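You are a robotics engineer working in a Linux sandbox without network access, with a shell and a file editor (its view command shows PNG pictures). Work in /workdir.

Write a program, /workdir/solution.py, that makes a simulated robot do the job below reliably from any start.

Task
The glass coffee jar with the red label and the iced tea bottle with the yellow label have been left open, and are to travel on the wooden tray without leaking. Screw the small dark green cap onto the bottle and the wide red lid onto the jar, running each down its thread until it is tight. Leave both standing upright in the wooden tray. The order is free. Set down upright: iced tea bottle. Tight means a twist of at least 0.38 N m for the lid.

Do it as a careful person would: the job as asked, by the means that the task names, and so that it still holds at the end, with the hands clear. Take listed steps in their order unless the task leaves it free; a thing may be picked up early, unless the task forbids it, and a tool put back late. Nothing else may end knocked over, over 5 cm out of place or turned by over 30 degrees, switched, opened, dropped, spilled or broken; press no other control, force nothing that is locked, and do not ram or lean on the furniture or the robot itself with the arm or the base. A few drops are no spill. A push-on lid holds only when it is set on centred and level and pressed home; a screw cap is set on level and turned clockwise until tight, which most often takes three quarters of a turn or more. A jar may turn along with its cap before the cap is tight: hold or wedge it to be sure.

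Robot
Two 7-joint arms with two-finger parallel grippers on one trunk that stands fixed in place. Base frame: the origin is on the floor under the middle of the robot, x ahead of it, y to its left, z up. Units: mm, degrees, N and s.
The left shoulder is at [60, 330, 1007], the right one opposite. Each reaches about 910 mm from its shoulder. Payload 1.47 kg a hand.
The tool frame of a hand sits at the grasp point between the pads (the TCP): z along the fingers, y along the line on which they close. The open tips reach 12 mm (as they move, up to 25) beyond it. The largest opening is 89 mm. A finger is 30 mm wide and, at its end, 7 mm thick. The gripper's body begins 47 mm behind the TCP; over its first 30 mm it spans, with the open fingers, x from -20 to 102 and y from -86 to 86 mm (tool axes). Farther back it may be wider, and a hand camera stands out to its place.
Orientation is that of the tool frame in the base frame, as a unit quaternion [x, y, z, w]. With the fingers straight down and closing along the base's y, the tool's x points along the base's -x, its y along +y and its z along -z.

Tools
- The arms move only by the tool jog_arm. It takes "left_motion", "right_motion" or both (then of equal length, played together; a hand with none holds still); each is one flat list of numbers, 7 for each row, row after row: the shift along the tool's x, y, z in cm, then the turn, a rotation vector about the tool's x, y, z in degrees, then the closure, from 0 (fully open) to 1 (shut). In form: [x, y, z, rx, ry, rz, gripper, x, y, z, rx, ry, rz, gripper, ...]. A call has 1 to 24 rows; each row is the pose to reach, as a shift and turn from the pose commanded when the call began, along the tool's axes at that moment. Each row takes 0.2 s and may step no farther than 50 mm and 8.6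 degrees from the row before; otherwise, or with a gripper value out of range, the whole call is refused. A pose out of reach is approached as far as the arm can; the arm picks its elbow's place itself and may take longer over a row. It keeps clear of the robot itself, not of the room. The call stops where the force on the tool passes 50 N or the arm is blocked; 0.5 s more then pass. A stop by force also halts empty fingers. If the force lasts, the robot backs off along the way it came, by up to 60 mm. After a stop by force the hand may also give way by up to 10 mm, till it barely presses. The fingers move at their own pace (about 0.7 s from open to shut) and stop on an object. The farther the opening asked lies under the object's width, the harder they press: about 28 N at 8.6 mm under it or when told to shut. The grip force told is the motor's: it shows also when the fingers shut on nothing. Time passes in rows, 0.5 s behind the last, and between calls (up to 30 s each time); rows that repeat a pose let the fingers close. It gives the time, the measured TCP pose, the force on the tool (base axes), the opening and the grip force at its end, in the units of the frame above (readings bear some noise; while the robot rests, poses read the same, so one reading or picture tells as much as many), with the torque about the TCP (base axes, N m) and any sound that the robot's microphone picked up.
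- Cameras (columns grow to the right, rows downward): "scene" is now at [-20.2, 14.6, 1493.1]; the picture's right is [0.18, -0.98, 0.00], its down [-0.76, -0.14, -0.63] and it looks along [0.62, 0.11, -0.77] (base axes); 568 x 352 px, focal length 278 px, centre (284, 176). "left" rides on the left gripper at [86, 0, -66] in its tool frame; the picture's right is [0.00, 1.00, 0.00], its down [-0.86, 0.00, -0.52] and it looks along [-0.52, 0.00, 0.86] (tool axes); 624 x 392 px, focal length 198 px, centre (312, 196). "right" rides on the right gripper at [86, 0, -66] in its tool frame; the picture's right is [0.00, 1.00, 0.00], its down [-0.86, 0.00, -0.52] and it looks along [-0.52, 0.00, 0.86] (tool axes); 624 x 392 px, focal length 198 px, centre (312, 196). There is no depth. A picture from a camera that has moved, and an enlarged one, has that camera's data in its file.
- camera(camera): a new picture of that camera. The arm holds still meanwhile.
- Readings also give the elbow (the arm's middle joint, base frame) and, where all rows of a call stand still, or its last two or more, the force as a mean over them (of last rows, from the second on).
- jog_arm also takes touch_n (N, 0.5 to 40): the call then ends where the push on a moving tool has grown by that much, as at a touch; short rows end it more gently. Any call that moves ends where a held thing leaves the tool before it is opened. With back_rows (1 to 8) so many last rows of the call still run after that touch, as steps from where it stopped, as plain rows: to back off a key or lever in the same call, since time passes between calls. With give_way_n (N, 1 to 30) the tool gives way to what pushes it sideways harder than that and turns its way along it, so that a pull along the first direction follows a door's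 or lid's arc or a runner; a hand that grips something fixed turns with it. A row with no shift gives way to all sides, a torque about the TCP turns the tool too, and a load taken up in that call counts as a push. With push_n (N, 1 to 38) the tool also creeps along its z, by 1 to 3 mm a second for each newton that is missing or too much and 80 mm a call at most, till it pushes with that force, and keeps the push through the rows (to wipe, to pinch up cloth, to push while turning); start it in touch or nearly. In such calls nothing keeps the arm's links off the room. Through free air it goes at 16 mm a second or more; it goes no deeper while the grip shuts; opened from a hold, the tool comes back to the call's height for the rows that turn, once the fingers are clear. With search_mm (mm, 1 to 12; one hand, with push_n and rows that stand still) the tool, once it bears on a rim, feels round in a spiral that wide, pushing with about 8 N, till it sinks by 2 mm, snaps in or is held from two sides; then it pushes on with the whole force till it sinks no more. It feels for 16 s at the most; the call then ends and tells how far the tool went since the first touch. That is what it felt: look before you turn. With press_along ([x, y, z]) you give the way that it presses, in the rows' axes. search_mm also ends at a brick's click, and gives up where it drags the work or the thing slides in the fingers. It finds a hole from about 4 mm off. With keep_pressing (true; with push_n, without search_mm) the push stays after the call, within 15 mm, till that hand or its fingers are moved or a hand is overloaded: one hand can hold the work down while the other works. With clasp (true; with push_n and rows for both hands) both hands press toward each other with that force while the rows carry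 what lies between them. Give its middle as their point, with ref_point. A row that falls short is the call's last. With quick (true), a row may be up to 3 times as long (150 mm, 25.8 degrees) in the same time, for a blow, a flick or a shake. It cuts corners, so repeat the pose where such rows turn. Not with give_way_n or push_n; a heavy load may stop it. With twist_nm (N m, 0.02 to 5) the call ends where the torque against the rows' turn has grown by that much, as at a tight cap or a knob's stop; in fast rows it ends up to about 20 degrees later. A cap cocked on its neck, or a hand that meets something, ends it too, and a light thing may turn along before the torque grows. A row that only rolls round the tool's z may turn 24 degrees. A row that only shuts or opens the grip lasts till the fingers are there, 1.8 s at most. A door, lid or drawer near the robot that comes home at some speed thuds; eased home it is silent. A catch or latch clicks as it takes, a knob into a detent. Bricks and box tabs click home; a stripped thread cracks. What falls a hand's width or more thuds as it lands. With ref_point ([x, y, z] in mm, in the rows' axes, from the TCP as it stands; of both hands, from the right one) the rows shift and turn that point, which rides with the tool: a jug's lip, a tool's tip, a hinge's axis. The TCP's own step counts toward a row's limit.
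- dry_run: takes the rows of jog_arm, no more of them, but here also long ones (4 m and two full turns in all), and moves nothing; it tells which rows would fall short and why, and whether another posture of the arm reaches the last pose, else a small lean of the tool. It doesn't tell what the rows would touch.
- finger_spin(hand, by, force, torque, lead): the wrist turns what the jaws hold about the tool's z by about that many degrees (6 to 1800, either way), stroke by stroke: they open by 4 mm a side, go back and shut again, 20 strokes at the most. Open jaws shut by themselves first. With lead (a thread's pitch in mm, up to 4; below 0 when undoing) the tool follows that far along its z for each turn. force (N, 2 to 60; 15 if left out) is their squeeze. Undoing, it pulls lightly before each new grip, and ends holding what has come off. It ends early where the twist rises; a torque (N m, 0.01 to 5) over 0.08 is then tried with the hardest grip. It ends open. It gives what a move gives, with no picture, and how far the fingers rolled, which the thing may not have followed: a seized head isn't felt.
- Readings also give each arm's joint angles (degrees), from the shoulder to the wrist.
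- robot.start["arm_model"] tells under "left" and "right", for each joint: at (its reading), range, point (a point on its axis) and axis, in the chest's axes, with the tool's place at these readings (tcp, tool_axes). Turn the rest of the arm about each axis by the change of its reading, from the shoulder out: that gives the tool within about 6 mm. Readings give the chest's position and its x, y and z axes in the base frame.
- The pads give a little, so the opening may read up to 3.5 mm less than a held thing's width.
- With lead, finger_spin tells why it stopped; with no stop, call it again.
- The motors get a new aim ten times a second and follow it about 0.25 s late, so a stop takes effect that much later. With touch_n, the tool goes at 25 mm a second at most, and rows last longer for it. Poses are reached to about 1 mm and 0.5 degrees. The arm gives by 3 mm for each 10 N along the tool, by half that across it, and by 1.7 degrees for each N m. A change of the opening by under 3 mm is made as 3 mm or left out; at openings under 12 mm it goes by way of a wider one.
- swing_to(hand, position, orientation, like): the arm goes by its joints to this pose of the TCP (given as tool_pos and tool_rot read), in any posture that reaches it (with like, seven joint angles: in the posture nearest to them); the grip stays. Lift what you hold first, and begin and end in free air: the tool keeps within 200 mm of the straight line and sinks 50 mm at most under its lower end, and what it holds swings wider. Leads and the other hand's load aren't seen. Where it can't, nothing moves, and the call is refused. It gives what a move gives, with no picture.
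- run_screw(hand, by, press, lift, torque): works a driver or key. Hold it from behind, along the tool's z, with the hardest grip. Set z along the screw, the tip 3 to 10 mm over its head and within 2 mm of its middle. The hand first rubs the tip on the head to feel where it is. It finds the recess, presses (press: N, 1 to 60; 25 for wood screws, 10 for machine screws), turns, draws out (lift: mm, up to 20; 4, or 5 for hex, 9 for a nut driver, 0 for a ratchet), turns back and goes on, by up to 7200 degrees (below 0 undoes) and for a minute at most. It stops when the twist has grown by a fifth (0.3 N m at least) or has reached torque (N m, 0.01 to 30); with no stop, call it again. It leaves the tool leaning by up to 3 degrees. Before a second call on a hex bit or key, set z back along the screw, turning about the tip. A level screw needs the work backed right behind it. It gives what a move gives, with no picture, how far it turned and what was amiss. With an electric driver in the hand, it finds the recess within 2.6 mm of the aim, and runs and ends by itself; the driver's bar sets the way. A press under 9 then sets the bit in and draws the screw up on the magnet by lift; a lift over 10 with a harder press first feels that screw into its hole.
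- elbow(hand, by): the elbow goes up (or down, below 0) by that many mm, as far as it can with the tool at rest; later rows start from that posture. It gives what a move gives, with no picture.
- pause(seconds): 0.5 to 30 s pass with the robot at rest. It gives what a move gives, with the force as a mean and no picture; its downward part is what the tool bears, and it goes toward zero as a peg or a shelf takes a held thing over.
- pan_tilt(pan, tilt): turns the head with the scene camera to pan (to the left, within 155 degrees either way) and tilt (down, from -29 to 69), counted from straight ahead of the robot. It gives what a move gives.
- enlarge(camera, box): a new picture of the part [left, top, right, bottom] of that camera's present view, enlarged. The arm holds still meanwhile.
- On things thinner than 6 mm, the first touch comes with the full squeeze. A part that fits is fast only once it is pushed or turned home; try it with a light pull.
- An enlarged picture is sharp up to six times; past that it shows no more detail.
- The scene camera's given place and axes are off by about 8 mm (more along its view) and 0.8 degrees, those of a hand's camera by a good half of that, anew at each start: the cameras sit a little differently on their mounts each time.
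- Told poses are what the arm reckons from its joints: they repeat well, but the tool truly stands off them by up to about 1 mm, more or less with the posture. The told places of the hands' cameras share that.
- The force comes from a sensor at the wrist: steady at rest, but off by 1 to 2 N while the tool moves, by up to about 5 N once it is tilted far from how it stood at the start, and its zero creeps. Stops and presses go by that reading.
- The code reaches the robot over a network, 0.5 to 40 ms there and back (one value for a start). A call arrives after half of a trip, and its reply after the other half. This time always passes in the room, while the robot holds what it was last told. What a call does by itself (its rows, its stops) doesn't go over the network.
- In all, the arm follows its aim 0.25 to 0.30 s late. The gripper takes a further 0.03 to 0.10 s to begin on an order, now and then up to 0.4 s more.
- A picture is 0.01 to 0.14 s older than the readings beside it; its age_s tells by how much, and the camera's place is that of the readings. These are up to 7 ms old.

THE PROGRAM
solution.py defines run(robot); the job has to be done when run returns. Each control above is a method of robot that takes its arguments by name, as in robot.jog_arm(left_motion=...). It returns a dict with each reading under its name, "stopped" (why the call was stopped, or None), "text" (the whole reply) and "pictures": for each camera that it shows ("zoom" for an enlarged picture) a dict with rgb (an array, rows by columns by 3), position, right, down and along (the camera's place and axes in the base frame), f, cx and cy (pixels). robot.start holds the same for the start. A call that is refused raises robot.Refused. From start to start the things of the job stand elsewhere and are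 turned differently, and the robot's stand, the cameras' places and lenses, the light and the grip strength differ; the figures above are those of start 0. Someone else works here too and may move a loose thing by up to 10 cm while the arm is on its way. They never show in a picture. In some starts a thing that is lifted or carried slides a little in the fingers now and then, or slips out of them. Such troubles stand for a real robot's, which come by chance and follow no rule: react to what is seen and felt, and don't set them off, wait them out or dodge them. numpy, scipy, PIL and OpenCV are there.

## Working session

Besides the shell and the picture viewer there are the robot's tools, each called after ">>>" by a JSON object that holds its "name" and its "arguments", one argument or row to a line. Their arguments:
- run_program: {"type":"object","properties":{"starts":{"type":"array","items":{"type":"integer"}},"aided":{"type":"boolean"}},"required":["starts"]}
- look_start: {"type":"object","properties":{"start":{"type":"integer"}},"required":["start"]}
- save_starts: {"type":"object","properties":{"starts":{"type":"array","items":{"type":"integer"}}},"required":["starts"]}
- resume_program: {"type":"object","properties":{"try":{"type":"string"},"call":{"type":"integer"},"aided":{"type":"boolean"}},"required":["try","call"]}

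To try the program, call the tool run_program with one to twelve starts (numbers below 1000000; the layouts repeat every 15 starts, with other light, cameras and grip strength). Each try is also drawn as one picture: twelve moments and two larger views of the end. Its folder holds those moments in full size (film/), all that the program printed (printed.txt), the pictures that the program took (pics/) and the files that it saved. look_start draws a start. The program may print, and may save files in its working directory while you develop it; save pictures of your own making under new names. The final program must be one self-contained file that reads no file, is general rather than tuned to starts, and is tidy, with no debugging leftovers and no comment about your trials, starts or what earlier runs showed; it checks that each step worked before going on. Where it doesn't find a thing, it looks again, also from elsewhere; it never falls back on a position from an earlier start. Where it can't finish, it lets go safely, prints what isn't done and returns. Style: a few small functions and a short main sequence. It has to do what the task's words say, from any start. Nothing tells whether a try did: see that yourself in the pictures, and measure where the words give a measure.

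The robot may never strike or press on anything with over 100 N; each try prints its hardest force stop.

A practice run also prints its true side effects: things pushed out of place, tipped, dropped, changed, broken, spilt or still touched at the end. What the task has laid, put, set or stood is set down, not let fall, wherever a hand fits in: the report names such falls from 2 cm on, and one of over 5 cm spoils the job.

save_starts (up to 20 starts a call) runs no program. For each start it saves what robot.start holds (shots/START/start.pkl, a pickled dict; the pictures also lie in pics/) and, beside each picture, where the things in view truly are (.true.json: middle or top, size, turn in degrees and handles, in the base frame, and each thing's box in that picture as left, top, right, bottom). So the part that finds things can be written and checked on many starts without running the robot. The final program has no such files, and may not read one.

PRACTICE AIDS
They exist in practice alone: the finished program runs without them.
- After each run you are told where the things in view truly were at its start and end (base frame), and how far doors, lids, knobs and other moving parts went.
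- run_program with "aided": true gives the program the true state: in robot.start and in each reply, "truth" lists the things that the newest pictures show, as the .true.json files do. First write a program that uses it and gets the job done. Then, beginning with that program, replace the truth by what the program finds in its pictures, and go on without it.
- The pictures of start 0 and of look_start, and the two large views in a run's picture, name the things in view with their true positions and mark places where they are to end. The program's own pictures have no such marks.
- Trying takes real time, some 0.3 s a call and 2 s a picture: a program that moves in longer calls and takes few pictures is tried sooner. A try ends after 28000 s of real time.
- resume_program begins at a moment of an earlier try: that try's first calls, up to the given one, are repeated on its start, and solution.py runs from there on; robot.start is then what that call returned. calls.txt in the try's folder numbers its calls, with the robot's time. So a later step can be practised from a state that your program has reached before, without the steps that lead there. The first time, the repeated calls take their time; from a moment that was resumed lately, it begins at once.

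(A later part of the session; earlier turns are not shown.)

```bash
cd /workdir && cat dev/main.py
```

```text
"""Screw the caps onto the iced tea bottle and the coffee jar, then stand both in the tray.

One hand holds a vessel from the side while the other sets the cap on and turns it tight;
that hand then carries the vessel to the tray. Units: mm, degrees, N and N m.
"""
from collections import namedtuple
from dataclasses import dataclass

import cv2
import numpy as np
from scipy.spatial.transform import Rotation

UP = np.array([0., 0., 1.])
TABLE = 900.
WORK_AREA = (550, 0), (280, 440, 0)  # middle and half extent
CLEAR = 270.                         # height at which a hand passes above the vessels
TRAY_SIZE = np.array([460., 310.])
TRAY_FLOOR, TRAY_WALL, TRAY_HANDLE = 9., 45., 62.
OPEN = 89.
FINGER = (15, 51.8, -7), (15, 51.8, 11), (15, 44.5, 11), (-15, 44.5, 11), (-15, 44.5, -25)
HOLD_HEIGHT = 98.
PITCH = 4.
TIGHT, TIGHT_ENOUGH = .55, .43

# profile: (height, radius) from the foot up. rings: heights of label edges.
# patches: (colour, from height, to height, share that rules the thing out, share that fits).
# least: the lowest score that counts as seeing it.
Shape = namedtuple('Shape', 'name radius height profile rings patches least')
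CAP = Shape('green cap', 20.5, 15., [(0, 19.8), (14, 19.5)], [], [('green', 2, 14, .2, .7)], .14)
LID = Shape('red lid', 33., 26., [(0, 32.6), (24, 31.7)], [], [('red', 2, 24, .3, .8)], .17)
BOTTLE = Shape('iced tea bottle', 33., 207.,
               [(2, 29), (12, 32.8), (115, 32.8), (130, 31), (175, 17.8), (202, 17.3)],
               [52.5, 116.5], [('yellow', 30, 110, 0, .05), ('dark', 110, 125, .1, .4)], .3)
JAR = Shape('coffee jar', 40., 167.,
            [(4, 37.5), (12, 39.7), (42, 39.7), (62, 36), (88, 40), (110, 39.3), (120, 36.5),
             (132, 30.5), (162.5, 29.8)],
            [], [('dark', 70, 115, .5, .9), ('yellow', 30, 110, .2, .05)], .17)
Tray = namedtuple('Tray', 'middle yaw')


class Trouble(Exception):
    """A step did not work."""


def need(condition, complaint):
    if not condition:
        raise Trouble(complaint)


# ---------------------------------------------------------------- geometry

def heading(azimuth):
    return np.array([np.cos(np.radians(azimuth)), np.sin(np.radians(azimuth)), 0.])


def yawed(azimuth):
    """Rows: the directions ahead, left and up of something turned to this azimuth."""
    return np.array([heading(azimuth), heading(azimuth + 90), UP])


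def aim(azimuth, tilt):
    """The orientation of a hand that points along the azimuth and dips by tilt, camera on top."""
    ahead = Rotation.from_matrix([[0, 0, 1], [0, -1, 0], [1, 0, 0]])
    return Rotation.from_euler('ZY', [azimuth, tilt], degrees=True) * ahead


def level(point, height):
    """The point at a given height over the table."""
    return np.array([point[0], point[1], TABLE + height])


def apart(a, b):
    return np.linalg.norm((a - b)[..., :2], axis=-1)


def grid(middle, span, step):
    axes = np.meshgrid(*(np.arange(-s, s + step / 2, step) for s in span), indexing='ij')
    return middle + np.stack(axes, -1).reshape(-1, 3)


def spread(corners, count):
    """Evenly spaced points along a polyline."""
    corners = np.array(corners, float)
    run = np.r_[0, np.cumsum(np.linalg.norm(np.diff(corners, axis=0), axis=1))]
    return np.stack([np.interp(np.linspace(0, run[-1], count), run, c) for c in corners.T], -1)


def room(discs, place, azimuth, obstacles):
    """The least gap between obstacles and a hand made of mirrored (ahead, aside, radius) discs."""
    gaps = [apart(place + [ahead, side * aside, 0] @ yawed(azimuth), foot) - radius - shape.radius
            for ahead, aside, radius in discs for side in (1, -1) for shape, foot in obstacles]
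    return min(gaps, default=np.inf)


# ---------------------------------------------------------------- seeing

class View:
    """A picture, white-balanced on the table, with the camera that took it."""

    def __init__(self, picture, shift=0):
        self.eye = np.array(picture['position']) + shift
        self.axes = np.array([picture['right'], picture['down'], picture['along']])
        self.focal, self.centre = picture['f'], np.array([picture['cx'], picture['cy']]) - .5
        rgb = cv2.GaussianBlur(picture['rgb'].astype(np.float32), (0, 0), .7)
        self.rgb = rgb / (np.median(rgb, (0, 1)) + .01)
        r, g, b = np.log(self.rgb + .08).transpose(2, 0, 1)
        red, blue, light = r - g, b - g, (r + g + b) / 3
        self.masks = {'green': (red < -.1) & (red + blue < -.06) & (blue > -.18) & (light < 0),
                      'red': red + np.minimum(blue, 0) > .25,
                      'yellow': (blue < -.3) & (red > -.05) & (red < .08 - .15 * blue),
                      'wood': (red > .07) & (red < .45) & (red - blue > .15) & (light < -.15),
                      'dark': (light < -.3) & (blue > -.25)}

    def project(self, points):
        local = (points - self.eye) @ self.axes.T
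        return self.centre + self.focal * local[..., :2] / np.maximum(local[..., 2:], 1)

    @staticmethod
    def sample(image, pixels, border=cv2.BORDER_REPLICATE):
        parts = np.array_split(pixels.astype(np.float32), len(pixels) // 30000 + 1)
        return np.concatenate([cv2.remap(image, part, None, cv2.INTER_LINEAR, borderMode=border)
                               for part in parts])

    def shows(self, colour, points):
        mask = self.masks[colour].astype(np.float32)
        return self.sample(mask, self.project(points), cv2.BORDER_CONSTANT)

    def edge(self, lines, reach, calm=0.):
        """How well each line in space lies on an edge; calm asks for a plain outer side."""
        pixels = self.project(lines)
        normal = np.diff(pixels, axis=1)[..., ::-1] * [-1, 1]
        length = np.linalg.norm(normal, axis=-1) + 1e-9
        middle, out = (pixels[:, 1:] + pixels[:, :-1]) / 2, normal * reach / length[..., None]

        def contrast(near, far):
            a, b = (self.sample(self.rgb, middle + k * out) for k in (near, far))
            return 1 - .7 / (abs(a - b).sum(-1) + .7)
        score = contrast(-1, 1) - (calm * contrast(3, 5) if calm else 0)
        return (score * length).sum(1) / length.sum(1)


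def outlines(view, profile, feet, count=40):
    """Silhouettes of an upright round thing at each foot: near arc, side, far arc, side."""
    height, radius = spread(profile, count).T
    x, y, z = (view.eye - feet).T[..., None]
    side = (radius + np.gradient(radius, height) * (z - height)) / (np.hypot(x, y) + 1e-9)
    side, sweep = np.arccos(side.clip(-1, 1)), np.linspace(-1, 1, count)
    angle = np.arctan2(y, x) + np.hstack(
        [side[:, :1] * sweep, side, np.pi + (np.pi - side[:, -1:]) * sweep, -side[:, ::-1]])
    height, radius = (np.r_[[v[0]] * count, v, [v[-1]] * count, v[::-1]] for v in (height, radius))
    parts = np.broadcast_arrays(radius * np.cos(angle), radius * np.sin(angle), height)
    return feet[:, None] + np.stack(parts, -1)


def colouring(view, shape, feet):
    """For each foot, from 0 to 1, whether the thing's colours show where they should."""
    k, score = np.arange(40), 1
    radius = .8 * shape.radius * np.sqrt(k * .37 % 1)
    for colour, low, high, wrong, right in shape.patches:
        inside = np.c_[radius * np.cos(k * 2.4), radius * np.sin(k * 2.4), np.linspace(low, high, 40)]
        share = view.shows(colour, feet[:, None] + inside).mean(1)
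        score *= np.clip((share - wrong) / (right - wrong), 0, 1)
    return score


def find(view, shape, guess, span=(130, 130, 0)):
    """The foot of the thing within the span round the guess, or None if it does not show."""
    step = 2 * np.linalg.norm(guess - view.eye) / view.focal
    feet = grid(guess, span, step)
    colour = colouring(view, shape, feet)
    if colour.max() < .5:
        return None
    feet, colour = feet[colour >= .5], colour[colour >= .5]
    for reach in 2.5, 1.2, 1:
        score = view.edge(outlines(view, shape.profile, feet), reach, calm=.7)
        for height in shape.rings:
            ring = outlines(view, [(height, shape.radius), (height + 1, shape.radius)], feet)
            score += .35 * view.edge(ring[:, :ring.shape[1] // 4], reach)
        best = (score * colour).argmax()
        foot, colour = feet[best], 1
        feet, step = grid(foot, np.sign(span) * 2 * step, step / 3), step / 3
    return foot if score[best] * colouring(view, shape, foot[None])[0] > shape.least else None


def find_tray(view, step=5.):
    """The tray, from the part of the table that looks wooden at both foot and rim height."""
    x, y = np.meshgrid(np.arange(350, 1200, step), np.arange(-550, 550, step))
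    wood = np.minimum(*(view.shows('wood', np.dstack([x, y, np.full_like(x, TABLE + height)]))
                        for height in (0, TRAY_WALL)))
    offsets = np.dstack(np.meshgrid(*[np.arange(-320, 321, step)] * 2))
    tray, best = None, .6
    for yaw in range(0, 180, 3):
        beyond = (abs(offsets @ yawed(yaw)[:2, :2].T) - TRAY_SIZE / 2).max(-1)
        inner, outer = beyond < 0, (beyond >= 0) & (beyond < 40)
        score = cv2.filter2D(wood, -1, inner / inner.sum() - outer / outer.sum(),
                             borderType=cv2.BORDER_CONSTANT)
        if score.max() > best:
            at, best = score.argmax(), score.max()
            tray = Tray(level((x.flat[at], y.flat[at]), TRAY_FLOOR), yaw)
    return tray


def camera_shift(view, tcp, orientation):
    """How far a hand's camera is off its told place (tool axes), judged by the open fingers."""
    fingers = [(spread(FINGER, 50) * [1, side, 1])[::side] for side in (1, -1)]
    shift, to_base = np.zeros(3), orientation.as_matrix().T
    for span, step, reach in (18, 1.5, 2.5), (2.4, .4, 1), (.3, .1, 1):
        shifts = grid(shift, [span] * 3, step)
        score = sum(view.edge(tcp + (f - shifts[:, None]) @ to_base, reach) for f in fingers) / 2
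        shift = shifts[score.argmax()]
    return shift if score.max() > .45 else None


# ---------------------------------------------------------------- the robot

class Hand:
    """One arm. Its orientation is kept as an unwrapped azimuth and a tilt (see aim)."""

    def __init__(self, robot, name):
        self.robot, self.name, self.reply = robot, name, robot.start
        self.side = 1 if name == 'left' else -1
        self.shoulder = np.array([60., 330. * self.side, 1007.])
        self.azimuth, self.tilt = -180. * self.side, 90.
        self.opening, self.sideways, self.shift = OPEN, False, np.zeros(3)

    def read(self, what):
        return np.array(self.reply[f'{self.name}_{what}'])

    @property
    def place(self):
        return self.read('tool_pos')

    @property
    def orientation(self):
        return Rotation.from_quat(self.read('tool_rot'))

    def bearing(self, point):
        x, y, _ = point - self.shoulder
        return np.degrees(np.arctan2(y, x))

    def holds(self, shape):
        return self.opening == 0 and abs(self.read('finger_gap') - 2 * shape.radius + 1) < 5

    def jog(self, rows, **options):
        """Play rows of (shift in mm, turn) in the tool's axes. Returns why they stopped, if so."""
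        closure = 1 - self.opening / OPEN
        motion = [float(v) for row in rows for v in (*np.divide(row[:3], 10), *row[3:], closure)]
        self.reply = self.robot.jog_arm(**{f'{self.name}_motion': motion}, **options)
        x, y, z = self.orientation.as_matrix().T
        self.azimuth += (np.degrees(np.arctan2(y[0], -y[1])) - self.azimuth + 180) % 360 - 180
        if self.reply['stopped']:
            self.tilt = np.degrees(np.arctan2(-z[2], x[2]))
        return self.reply['stopped']

    def move(self, place, azimuth=None, tilt=None, step=40., **options):
        """Go straight to a pose. Returns True where touch_n, if given, ended the move."""
        start = np.r_[self.place, self.azimuth, self.tilt]
        goal = np.r_[place, self.azimuth if azimuth is None else azimuth,
                     self.tilt if tilt is None else tilt]
        way = goal - start
        count = int(max(np.linalg.norm(way[:3]) / step, np.linalg.norm(way[3:]) / 7)) + 1
        path = np.linspace(start, goal, count + 1)[1:]
        for poses in np.array_split(path, (count + 23) // 24):
            back = self.orientation.inv()
            rows = [np.r_[back.apply(pose[:3] - self.place),
                          (back * aim(*pose[3:])).as_rotvec(degrees=True)] for pose in poses]
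            self.tilt = poses[-1, 4]
            if self.jog(rows, **options):
                need(options, f'the {self.name} arm was {self.reply["stopped"]}')
                return True
        need(np.linalg.norm(self.place - place) < 10, f'the {self.name} arm fell short')
        return False

    def creep(self, place):
        """Go to a place slowly, minding a touch."""
        need(not self.move(place, step=10, touch_n=6), f'the {self.name} hand met something')

    def settle(self, place, azimuth=None, tilt=None):
        """Go to a pose exactly."""
        for _ in range(4):
            self.move(place, azimuth, tilt)
            if np.linalg.norm(self.place - place) < .6:
                return

    def lower(self, place):
        """Go down toward a place until something firm stops the hand."""
        for _ in range(5):
            before = self.place[2]
            if not self.move(place, step=3, touch_n=3) or before - self.place[2] < 1:
                return

    def grip(self, opening):
        self.opening = min(opening, OPEN)
        self.jog([np.zeros(6)])

    def look(self):
        picture = self.robot.camera(camera=self.name)['pictures'][self.name]
        return View(picture, self.orientation.apply(self.shift))

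    def calibrate(self):
        for tilt in 60, 45, 30:
            self.move(self.place, tilt=tilt)
            shift = camera_shift(self.look(), self.place, self.orientation)
            if shift is not None:
                self.shift = shift
                return
        raise Trouble(f'the {self.name} camera does not show the fingers')

    def swing(self, place, azimuth, tilt, posture):
        self.reply = self.robot.swing_to(hand=self.name, position=[float(v) for v in place],
                                         orientation=aim(azimuth, tilt).as_quat().tolist(), like=posture)
        self.azimuth, self.tilt = azimuth, tilt
        need(not self.reply['stopped'], f'the {self.name} arm was {self.reply["stopped"]}')

    def turn_sideways(self):
        """Take the posture in which the hand reaches a vessel level."""
        self.sideways = True
        self.swing([480, 100 * self.side, 1250], -20 * self.side, 0, [36, -24, 4, 127, -121, 23, 125])

    def rise(self):
        if self.place[2] < TABLE + CLEAR - 5:
            self.move(level(self.place, CLEAR))

    def park(self):
        """Rise and go to the side, out of the head camera's view and the other arm's way."""
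        self.rise()
        home = [400, 380 * self.side, 1250], -10 * self.side, 60
        if self.sideways:
            self.move([480, 100 * self.side, 1250], -20 * self.side, 0)
            self.swing(*home, [20, -35, -10, 100, 0, 70, 0])
            self.sideways = False
        else:
            self.move(*home)


@dataclass(eq=False)
class Job:
    vessel: Shape
    cap: Shape
    seat: float   # height of the cap's rim when it is set on
    home: float   # and when it is run down
    top: Hand
    holder: Hand
    closed: bool = False
    in_tray: bool = False

    @property
    def mark(self):
        """What the vessel is best recognised by, and the height of that over the table."""
        return (self.cap, self.home + TRAY_FLOOR * self.in_tray) if self.closed else (self.vessel, 0)


class Bench:
    """The robot's two hands, its head camera and the two vessels to be dealt with."""

    def __init__(self, robot):
        self.robot = robot
        self.hands = left, right = Hand(robot, 'left'), Hand(robot, 'right')
        self.jobs = Job(BOTTLE, CAP, 194.5, 191.5, right, left), Job(JAR, LID, 143.6, 141., left, right)

    def look(self):
        return View(self.robot.camera(camera='scene')['pictures']['scene'])

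    def survey(self, search):
        """Search the head camera's picture; failing that, look from elsewhere with the hands."""
        found = search(self.look())
        for hand in self.hands:
            if found is None and hand.opening:
                for x, y in (450, 200), (600, 200), (450, 0):
                    if found is None:
                        hand.move([x, y * hand.side, 1280], -20 * hand.side, 45)
                        found = search(hand.look())
                hand.park()
        return found

    def locate(self, shape, height=0):
        middle, span = WORK_AREA
        foot = self.survey(lambda view: find(view, shape, level(middle, height), span))
        need(foot is not None, f'the {shape.name} is nowhere to be seen')
        return foot

    def vessels(self, view, but=None):
        """(shape, place) of the vessels that show in a view."""
        middle, span = WORK_AREA
        found = [(job.vessel, find(view, job.mark[0], level(middle, job.mark[1]), span))
                 for job in self.jobs if job is not but]
        return [(shape, place) for shape, place in found if place is not None]


def confirm(view, shape, foot, within):
    """The thing's exact foot in a closer view, provided that it is still about there."""
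    seen = find(view, shape, foot)
    need(seen is not None and apart(seen, foot) < within, f'the {shape.name} is not where it was')
    return seen


def retry(step, bench, job, tries):
    """Run a step until it works. Each step clears up after itself."""
    for left in reversed(range(tries)):
        try:
            return step(bench, job)
        except (Trouble, bench.robot.Refused) as trouble:
            if not left:
                raise Trouble(trouble) from None
            print(f'{job.vessel.name}: {trouble}; trying again')


# ---------------------------------------------------------------- closing a vessel

def grasp_depth(cap):
    """The TCP's height over a cap's rim when the fingertips end just above that rim."""
    return np.sqrt(55 ** 2 - (cap.radius - 9) ** 2) - 27


def pick_cap(bench, job):
    """Take the cap from above. Returns the place and azimuth of the grasp."""
    hand, cap = job.top, job.cap
    opening = min(2 * cap.radius + 24, OPEN)
    discs = (0, 20, 36), (0, opening / 2 + 30, 12), (60, 0, 10), (95, 0, 18)
    foot, vessels = bench.locate(cap), bench.vessels(bench.look())
    straight = hand.bearing(foot)
    azimuth = max(straight + np.arange(-150, 151, 10),
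                  key=lambda a: min(room(discs, foot, a, vessels), 45) - .03 * abs(a - straight))
    try:
        hand.grip(opening)
        hand.move(level(foot, CLEAR), azimuth, 90)
        foot = confirm(hand.look(), cap, foot, 45)
        hand.move(level(foot, CLEAR))
        hand.creep(level(foot, 70))
        grasp = level(confirm(hand.look(), cap, foot, 10), grasp_depth(cap))
        hand.settle(level(grasp, 60))
        hand.creep(grasp)
        hand.settle(grasp)
        hand.grip(0)
        need(hand.holds(cap), f'the fingers missed the {cap.name}')
        hand.rise()
        return grasp, azimuth
    except Trouble:
        hand.grip(opening)
        hand.park()
        raise


def put_back(hand, cap, grasp, azimuth):
    hand.move(level(grasp, CLEAR), azimuth, 90)
    hand.lower(grasp - 8 * UP)
    hand.grip(2 * cap.radius + 24)


def side_azimuth(hand, foot, obstacles):
    """The direction from which to reach a vessel: past the other one, with the elbow still bent."""
    discs = [(ahead - back, aside, radius) for back in (0, 50, 100) for ahead, aside, radius in
             ((0, 52, 14), (-30, 62, 14), (-60, 74, 14), (-85, 25, 38), (-130, 20, 38), (-180, 10, 45))]

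    def merit(slant):
        azimuth = hand.bearing(foot) + hand.side * slant
        overreach = max(apart(foot - 347 * heading(azimuth), hand.shoulder) - 555, 0)
        return min(room(discs, foot, azimuth, obstacles), 18) - .25 * abs(slant - 35) - overreach
    return hand.bearing(foot) + hand.side * max(range(15, 76, 5), key=merit)


def hold_vessel(bench, job):
    """Grip the standing vessel level, with its axis at the TCP."""
    hand, vessel = job.holder, job.vessel
    foot = bench.locate(vessel)
    azimuth = side_azimuth(hand, foot, bench.vessels(bench.look(), but=job))
    ahead = heading(azimuth)
    try:
        hand.grip(OPEN)
        hand.turn_sideways()
        hand.move(level(foot, CLEAR) - 100 * ahead, azimuth, 20)
        foot = confirm(hand.look(), vessel, foot, 45)
        hand.move(level(foot, CLEAR) - 100 * ahead, azimuth, 0)
        for back in 100, 55:
            hand.creep(level(foot, HOLD_HEIGHT) - back * ahead)
            foot = confirm(hand.look(), vessel, foot, 12)
        hand.settle(level(foot, HOLD_HEIGHT) - 55 * ahead, azimuth)
        hand.creep(level(foot, HOLD_HEIGHT))
        hand.settle(level(foot, HOLD_HEIGHT))
        hand.grip(0)
        need(hand.holds(vessel), f'the fingers missed the {vessel.name}')
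    except Trouble:
        release_vessel(hand, foot)
        raise


def release_vessel(hand, foot):
    hand.grip(OPEN)
    if hand.place[2] < TABLE + CLEAR - 20 and apart(hand.place, foot) < 95:
        hand.move(level(foot, HOLD_HEIGHT) - 100 * heading(hand.azimuth), step=20)
    hand.park()


def set_cap_on(job, azimuth):
    """Seat the held cap on the neck, feeling for it if need be. Returns the middle of its rim."""
    hand, cap, neck = job.top, job.cap, job.holder.place
    hand.move(level(neck, CLEAR), azimuth, 90)
    rim = find(hand.look(), cap, hand.place - grasp_depth(cap) * UP, (9, 9, 9))
    need(hand.holds(cap) and rim is not None, f'the {cap.name} is out of the fingers')
    offset = rim - hand.place
    hand.settle(level(neck, job.vessel.height + 4) - offset)
    hand.lower(level(neck, job.seat - 6) - offset)
    for width in 5, 9:
        if hand.place[2] + offset[2] > TABLE + job.seat + 4:
            hand.jog([np.zeros(6)] * 2, push_n=8, search_mm=width)
    need(abs(hand.place[2] + offset[2] - TABLE - job.seat) < 4.5, f'the {cap.name} does not seat')
    return hand.place + offset


def regrip(job, rim, azimuth):
    """Take a new grip on the seated cap. Returns the twist that the empty hand reads."""
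    hand = job.top
    hand.grip(2 * job.cap.radius + 12)
    hand.settle(rim + grasp_depth(job.cap) * UP, azimuth, 90)
    zero = hand.read('wrist_torque')[2]
    hand.grip(0)
    need(hand.holds(job.cap), f'the fingers lost the {job.cap.name}')
    return zero


def run_down(job, rim, azimuth):
    """Turn the cap clockwise in brisk strokes until it drags. Returns where its rim then is."""
    for _ in range(8):
        regrip(job, rim, azimuth)
        drags = job.top.jog([(0, 0, 0, 0, 0, a) for a in range(4, 81, 4)], push_n=5, twist_nm=.15)
        rim = level(rim, max(rim[2] - TABLE - PITCH * (azimuth - job.top.azimuth) / 360, job.home))
        if drags:
            return rim
    raise Trouble(f'the {job.cap.name} turns without catching')


def tighten(job, rim, azimuth, step=1.5):
    """Turn on in small steps, reading the twist at rest, until the cap is tight."""
    for _ in range(4):
        zero, twist = regrip(job, rim, azimuth), 0
        while twist < TIGHT and azimuth - job.top.azimuth < 70:
            need(not job.top.jog([(0, 0, PITCH * step / 360, 0, 0, step)] * 3), 'the turn was stopped')
            twist = max(twist, job.top.read('wrist_torque')[2] - zero)
        if twist > TIGHT_ENOUGH:
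            return
    raise Trouble(f'the {job.cap.name} does not get tight')


def leave_cap(hand, cap):
    """Pull lightly and let go if the cap is fast on its neck. Returns whether it is."""
    start = hand.place
    fast = hand.holds(cap) and hand.move(start + 24 * UP, step=2, touch_n=4)
    if fast or not hand.holds(cap):
        hand.grip(2 * cap.radius + 24)
    return fast


def close(bench, job):
    top, holder = job.top, job.holder
    origin = retry(pick_cap, bench, job, 3)
    try:
        top.move([420, 400 * top.side, 1200], 0)
        retry(hold_vessel, bench, job, 3)
        azimuth = holder.azimuth + 40
        try:
            tighten(job, run_down(job, set_cap_on(job, azimuth), azimuth), azimuth)
        finally:
            fast = leave_cap(top, job.cap)
        need(fast, f'the {job.cap.name} came off again')
        job.closed = True
    finally:
        top.park()
        if holder.sideways:
            release_vessel(holder, holder.place)
        if top.holds(job.cap):
            put_back(top, job.cap, *origin)
            top.park()


# ---------------------------------------------------------------- into the tray

def passing(start, ends, obstacles):
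    """For the straight way to each end, the least distance to the side of an obstacle."""
    ways = np.linspace(start, ends, 30)
    return np.min([np.full(len(ends), 200)]
                  + [apart(ways, foot).min(0) - shape.radius for shape, foot in obstacles], 0)


def tray_spot(tray, hand, start, obstacles):
    """A place on the tray's floor near the hand's shoulder, clear of the walls and obstacles."""
    spots = tray.middle + grid(0, (120, 60, 0), 10) @ yawed(tray.yaw)
    merit = (3 * np.minimum(passing(spots, spots, obstacles), 115)
             + 3 * np.minimum(passing(start, spots, obstacles), 60) - apart(spots, hand.shoulder))
    return spots[merit.argmax()]


def stands_in(tray, place, radius):
    return (abs(yawed(tray.yaw) @ (place - tray.middle))[:2] < TRAY_SIZE / 2 - radius).all()


def carry(bench, job):
    """Lift the closed vessel by its cap and stand it in the tray."""
    hand, cap = job.top, job.cap
    rim, others = bench.locate(*job.mark), bench.vessels(bench.look(), but=job)
    tray = bench.survey(find_tray)
    need(tray, 'the tray is nowhere to be seen')

    def over(foot, lift=0.):
        """The hand's pose for the vessel at this foot."""
        azimuth = hand.bearing(foot)
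        return foot + (job.home + cap.height / 2 + 4 + lift) * UP - 4 * heading(azimuth), azimuth, 45
    try:
        hand.grip(2 * cap.radius + 24)
        for lift, within in (110, 45), (50, 10):
            place, azimuth, tilt = over(rim - job.mark[1] * UP + TRAY_FLOOR * job.in_tray * UP, lift)
            hand.move(place - 50 * heading(azimuth), azimuth, tilt)
            view = hand.look()
            rim, tray = confirm(view, cap, rim, within), find_tray(view) or tray
        foot = rim - job.home * UP
        hand.creep(over(foot)[0])
        empty = hand.read('contact_force')[2]
        hand.grip(0)
        need(hand.holds(cap), f'the fingers missed the {cap.name}')
        for _ in range(3):
            spot = tray_spot(tray, hand, hand.place, others)
            blocked = passing(hand.place, spot[None], others)[0] < job.vessel.radius + 15
            height = 20 + (max(shape.height for shape, _ in others) + TRAY_FLOOR if blocked else TRAY_HANDLE)
            hand.move(level(hand.place, over(level(foot, height))[0][2] - TABLE), step=20)
            need(empty - hand.read('contact_force')[2] > 2, f'the {job.vessel.name} did not come along')
            foot = spot
            hand.move(*over(level(spot, height)), step=25)
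            tray = find_tray(hand.look()) or find_tray(bench.look()) or tray
            if stands_in(tray, spot, 75):
                break
        hand.lower(over(spot, -12)[0])
        need(abs(hand.place[2] - over(spot)[0][2]) < 15, f'the {job.vessel.name} is not on the floor of the tray')
    finally:
        if hand.holds(cap):
            hand.lower(level(hand.place, job.home - 10))
        hand.grip(2 * cap.radius + 24)
        hand.move(hand.place + 60 * UP - 40 * heading(hand.azimuth), step=20)
        view = hand.look()
        hand.move(hand.place + 60 * UP - 100 * heading(hand.azimuth))
        hand.park()
    confirm(view, cap, spot + job.home * UP, 15)
    job.in_tray = True


def check(bench, job):
    """Look whether the vessel, with its cap on, still stands in the tray."""
    tray = bench.survey(find_tray)
    job.in_tray = bool(tray) and stands_in(tray, bench.locate(*job.mark), 20)


def run(robot):
    bench = Bench(robot)
    robot.pan_tilt(pan=0, tilt=48)
    for hand in bench.hands:
        hand.move([330, 300 * hand.side, 1270])
        hand.park()
        hand.calibrate()
    for job in bench.jobs:
        try:
            retry(close, bench, job, 3)
            retry(carry, bench, job, 4)
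        except Trouble as trouble:
            print(f'{job.vessel.name}: {trouble}')
    for job in bench.jobs:
        if job.in_tray:
            check(bench, job)
        print(job.vessel.name, 'closed' if job.closed else 'NOT closed', 'in the tray' if job.in_tray else 'NOT in the tray')
```

```bash
cd /workdir && cat dev/wrap.py; ls runs/014_start5; wc runs/014_start5/log.txt
```

```text
# ======================= DEV ONLY =======================
import pickle as _pk
_N = [0]; _T = {}
np.set_printoptions(precision=1, suppress=True, linewidth=200)
def _log(*a): open('log.txt', 'a').write(' '.join(map(str, a)) + '\n')
class _Robot:
    def __init__(s, r): s.r = r; s.start = r.start; s.Refused = r.Refused; s.n = 0
    def __getattr__(s, name):
        def call(**k):
            s.n += 1; r = getattr(s.r, name)(**k)
            for t in r.get('truth', []):
                key = {'iced tea bottle': 'iced tea bottle', 'coffee jar': 'coffee jar', 'tray': 'tray'}.get(t['name']) or (t['name'] == 'lid' and ('red lid' if t['size'][0] > 52 else 'green cap'))
                if key: _T[key] = t
            if name == 'camera':
                _N[0] += 1
                import sys
                tag = sys._getframe(2).f_code.co_name
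                _pk.dump(dict(pic=r['pictures'][k['camera']], cam=k['camera'], reply={a: b for a, b in r.items() if a != 'pictures'}), open(f'd{_N[0]:03d}_{tag}.pkl', 'wb'))
                _log(f'#{s.n} picture d{_N[0]:03d}', k['camera'], tag)
            else:
                extra = [l[:150] for l in r['text'].split('\n') if l.split(':')[0] not in r and 'allow' not in l]
                h = 'left' if 'left_motion' in k or k.get('hand') == 'left' else 'right'
                o = {a: b for a, b in k.items() if not a.endswith('motion') and a not in ('position', 'orientation', 'like')}
                _log(f'#{s.n} t={r["time"]}', name[:3], h[0], len(k.get(h + '_motion', [])) // 7, o or '', np.array(r[h + '_tool_pos']), 'F', np.array(r[h + '_contact_force']), 'T', r[h + '_wrist_torque'][2], 'gap', r[h + '_finger_gap'], r[h + '_finger_force'], extra or '')
            return r
        return call
_find = find
def find(view, shape, guess, span=(130, 130, 0)):
    keep = shape.least
    foot = _find(view, shape, guess, span)
    q = None
    if foot is not None:
        f = foot[None]; q = view.edge(outlines(view, shape.profile, f), 1, .7)
        for h in shape.rings: q += .35 * view.edge(outlines(view, [(h, shape.radius), (h + 1, shape.radius)], f)[:, :40], 1)
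        q = (round(float(q[0]), 2), round(float(colouring(view, shape, f)[0]), 2))
    t = _T.get(shape.name)
    _log('   FIND', shape.name, foot, q, 'shift', None if foot is None else foot - guess, '' if t is None or foot is None else f'ERR {foot - np.r_[t["centre"][:2], t["foot_top_z"][0]]}')
    return foot
_find_tray = find_tray
def find_tray(view):
    tray = _find_tray(view); _log('   TRAY', tray); return tray
def _traced(fn):
    def g(*a, **k):
        _log('>>', fn.__name__)
        try: return fn(*a, **k)
        except Exception as e: _log('!!', fn.__name__, repr(e)); raise
    g.__name__ = fn.__name__
    return g
for _n in 'pick_cap hold_vessel set_cap_on run_down tighten leave_cap carry put_back release_vessel check'.split(): globals()[_n] = _traced(globals()[_n])
_run = run
def run(robot): _run(_Robot(robot))
calls.txt
d001_calibrate.pkl
d002_calibrate.pkl
d003_survey.pkl
d004_pick_cap.pkl
d005_pick_cap.pkl
d006_pick_cap.pkl
d007_survey.pkl
d008_hold_vessel.pkl
d009_hold_vessel.pkl
d010_hold_vessel.pkl
d011_hold_vessel.pkl
d012_set_cap_on.pkl
d013_survey.pkl
d014_carry.pkl
d015_survey.pkl
d016_carry.pkl
d017_carry.pkl
d018_carry.pkl
d019_carry.pkl
d020_survey.pkl
d021_pick_cap.pkl
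d022_pick_cap.pkl
d023_pick_cap.pkl
d024_survey.pkl
d025_hold_vessel.pkl
d026_survey.pkl
d027_hold_vessel.pkl
d028_hold_vessel.pkl
d029_hold_vessel.pkl
d030_hold_vessel.pkl
d031_set_cap_on.pkl
d032_survey.pkl
d033_carry.pkl
d034_survey.pkl
d035_carry.pkl
d036_carry.pkl
d037_carry.pkl
d038_carry.pkl
d039_survey.pkl
d040_carry.pkl
d041_survey.pkl
d042_carry.pkl
d043_carry.pkl
d044_survey.pkl
d045_carry.pkl
d046_survey.pkl
d047_carry.pkl
d048_carry.pkl
d049_survey.pkl
d050_carry.pkl
d051_survey.pkl
d052_carry.pkl
d053_carry.pkl
d054_survey.pkl
d055_survey.pkl
film
film.png
log.txt
pics
printed.txt
solution.py
  353  5353 25951 runs/014_start5/log.txt
```

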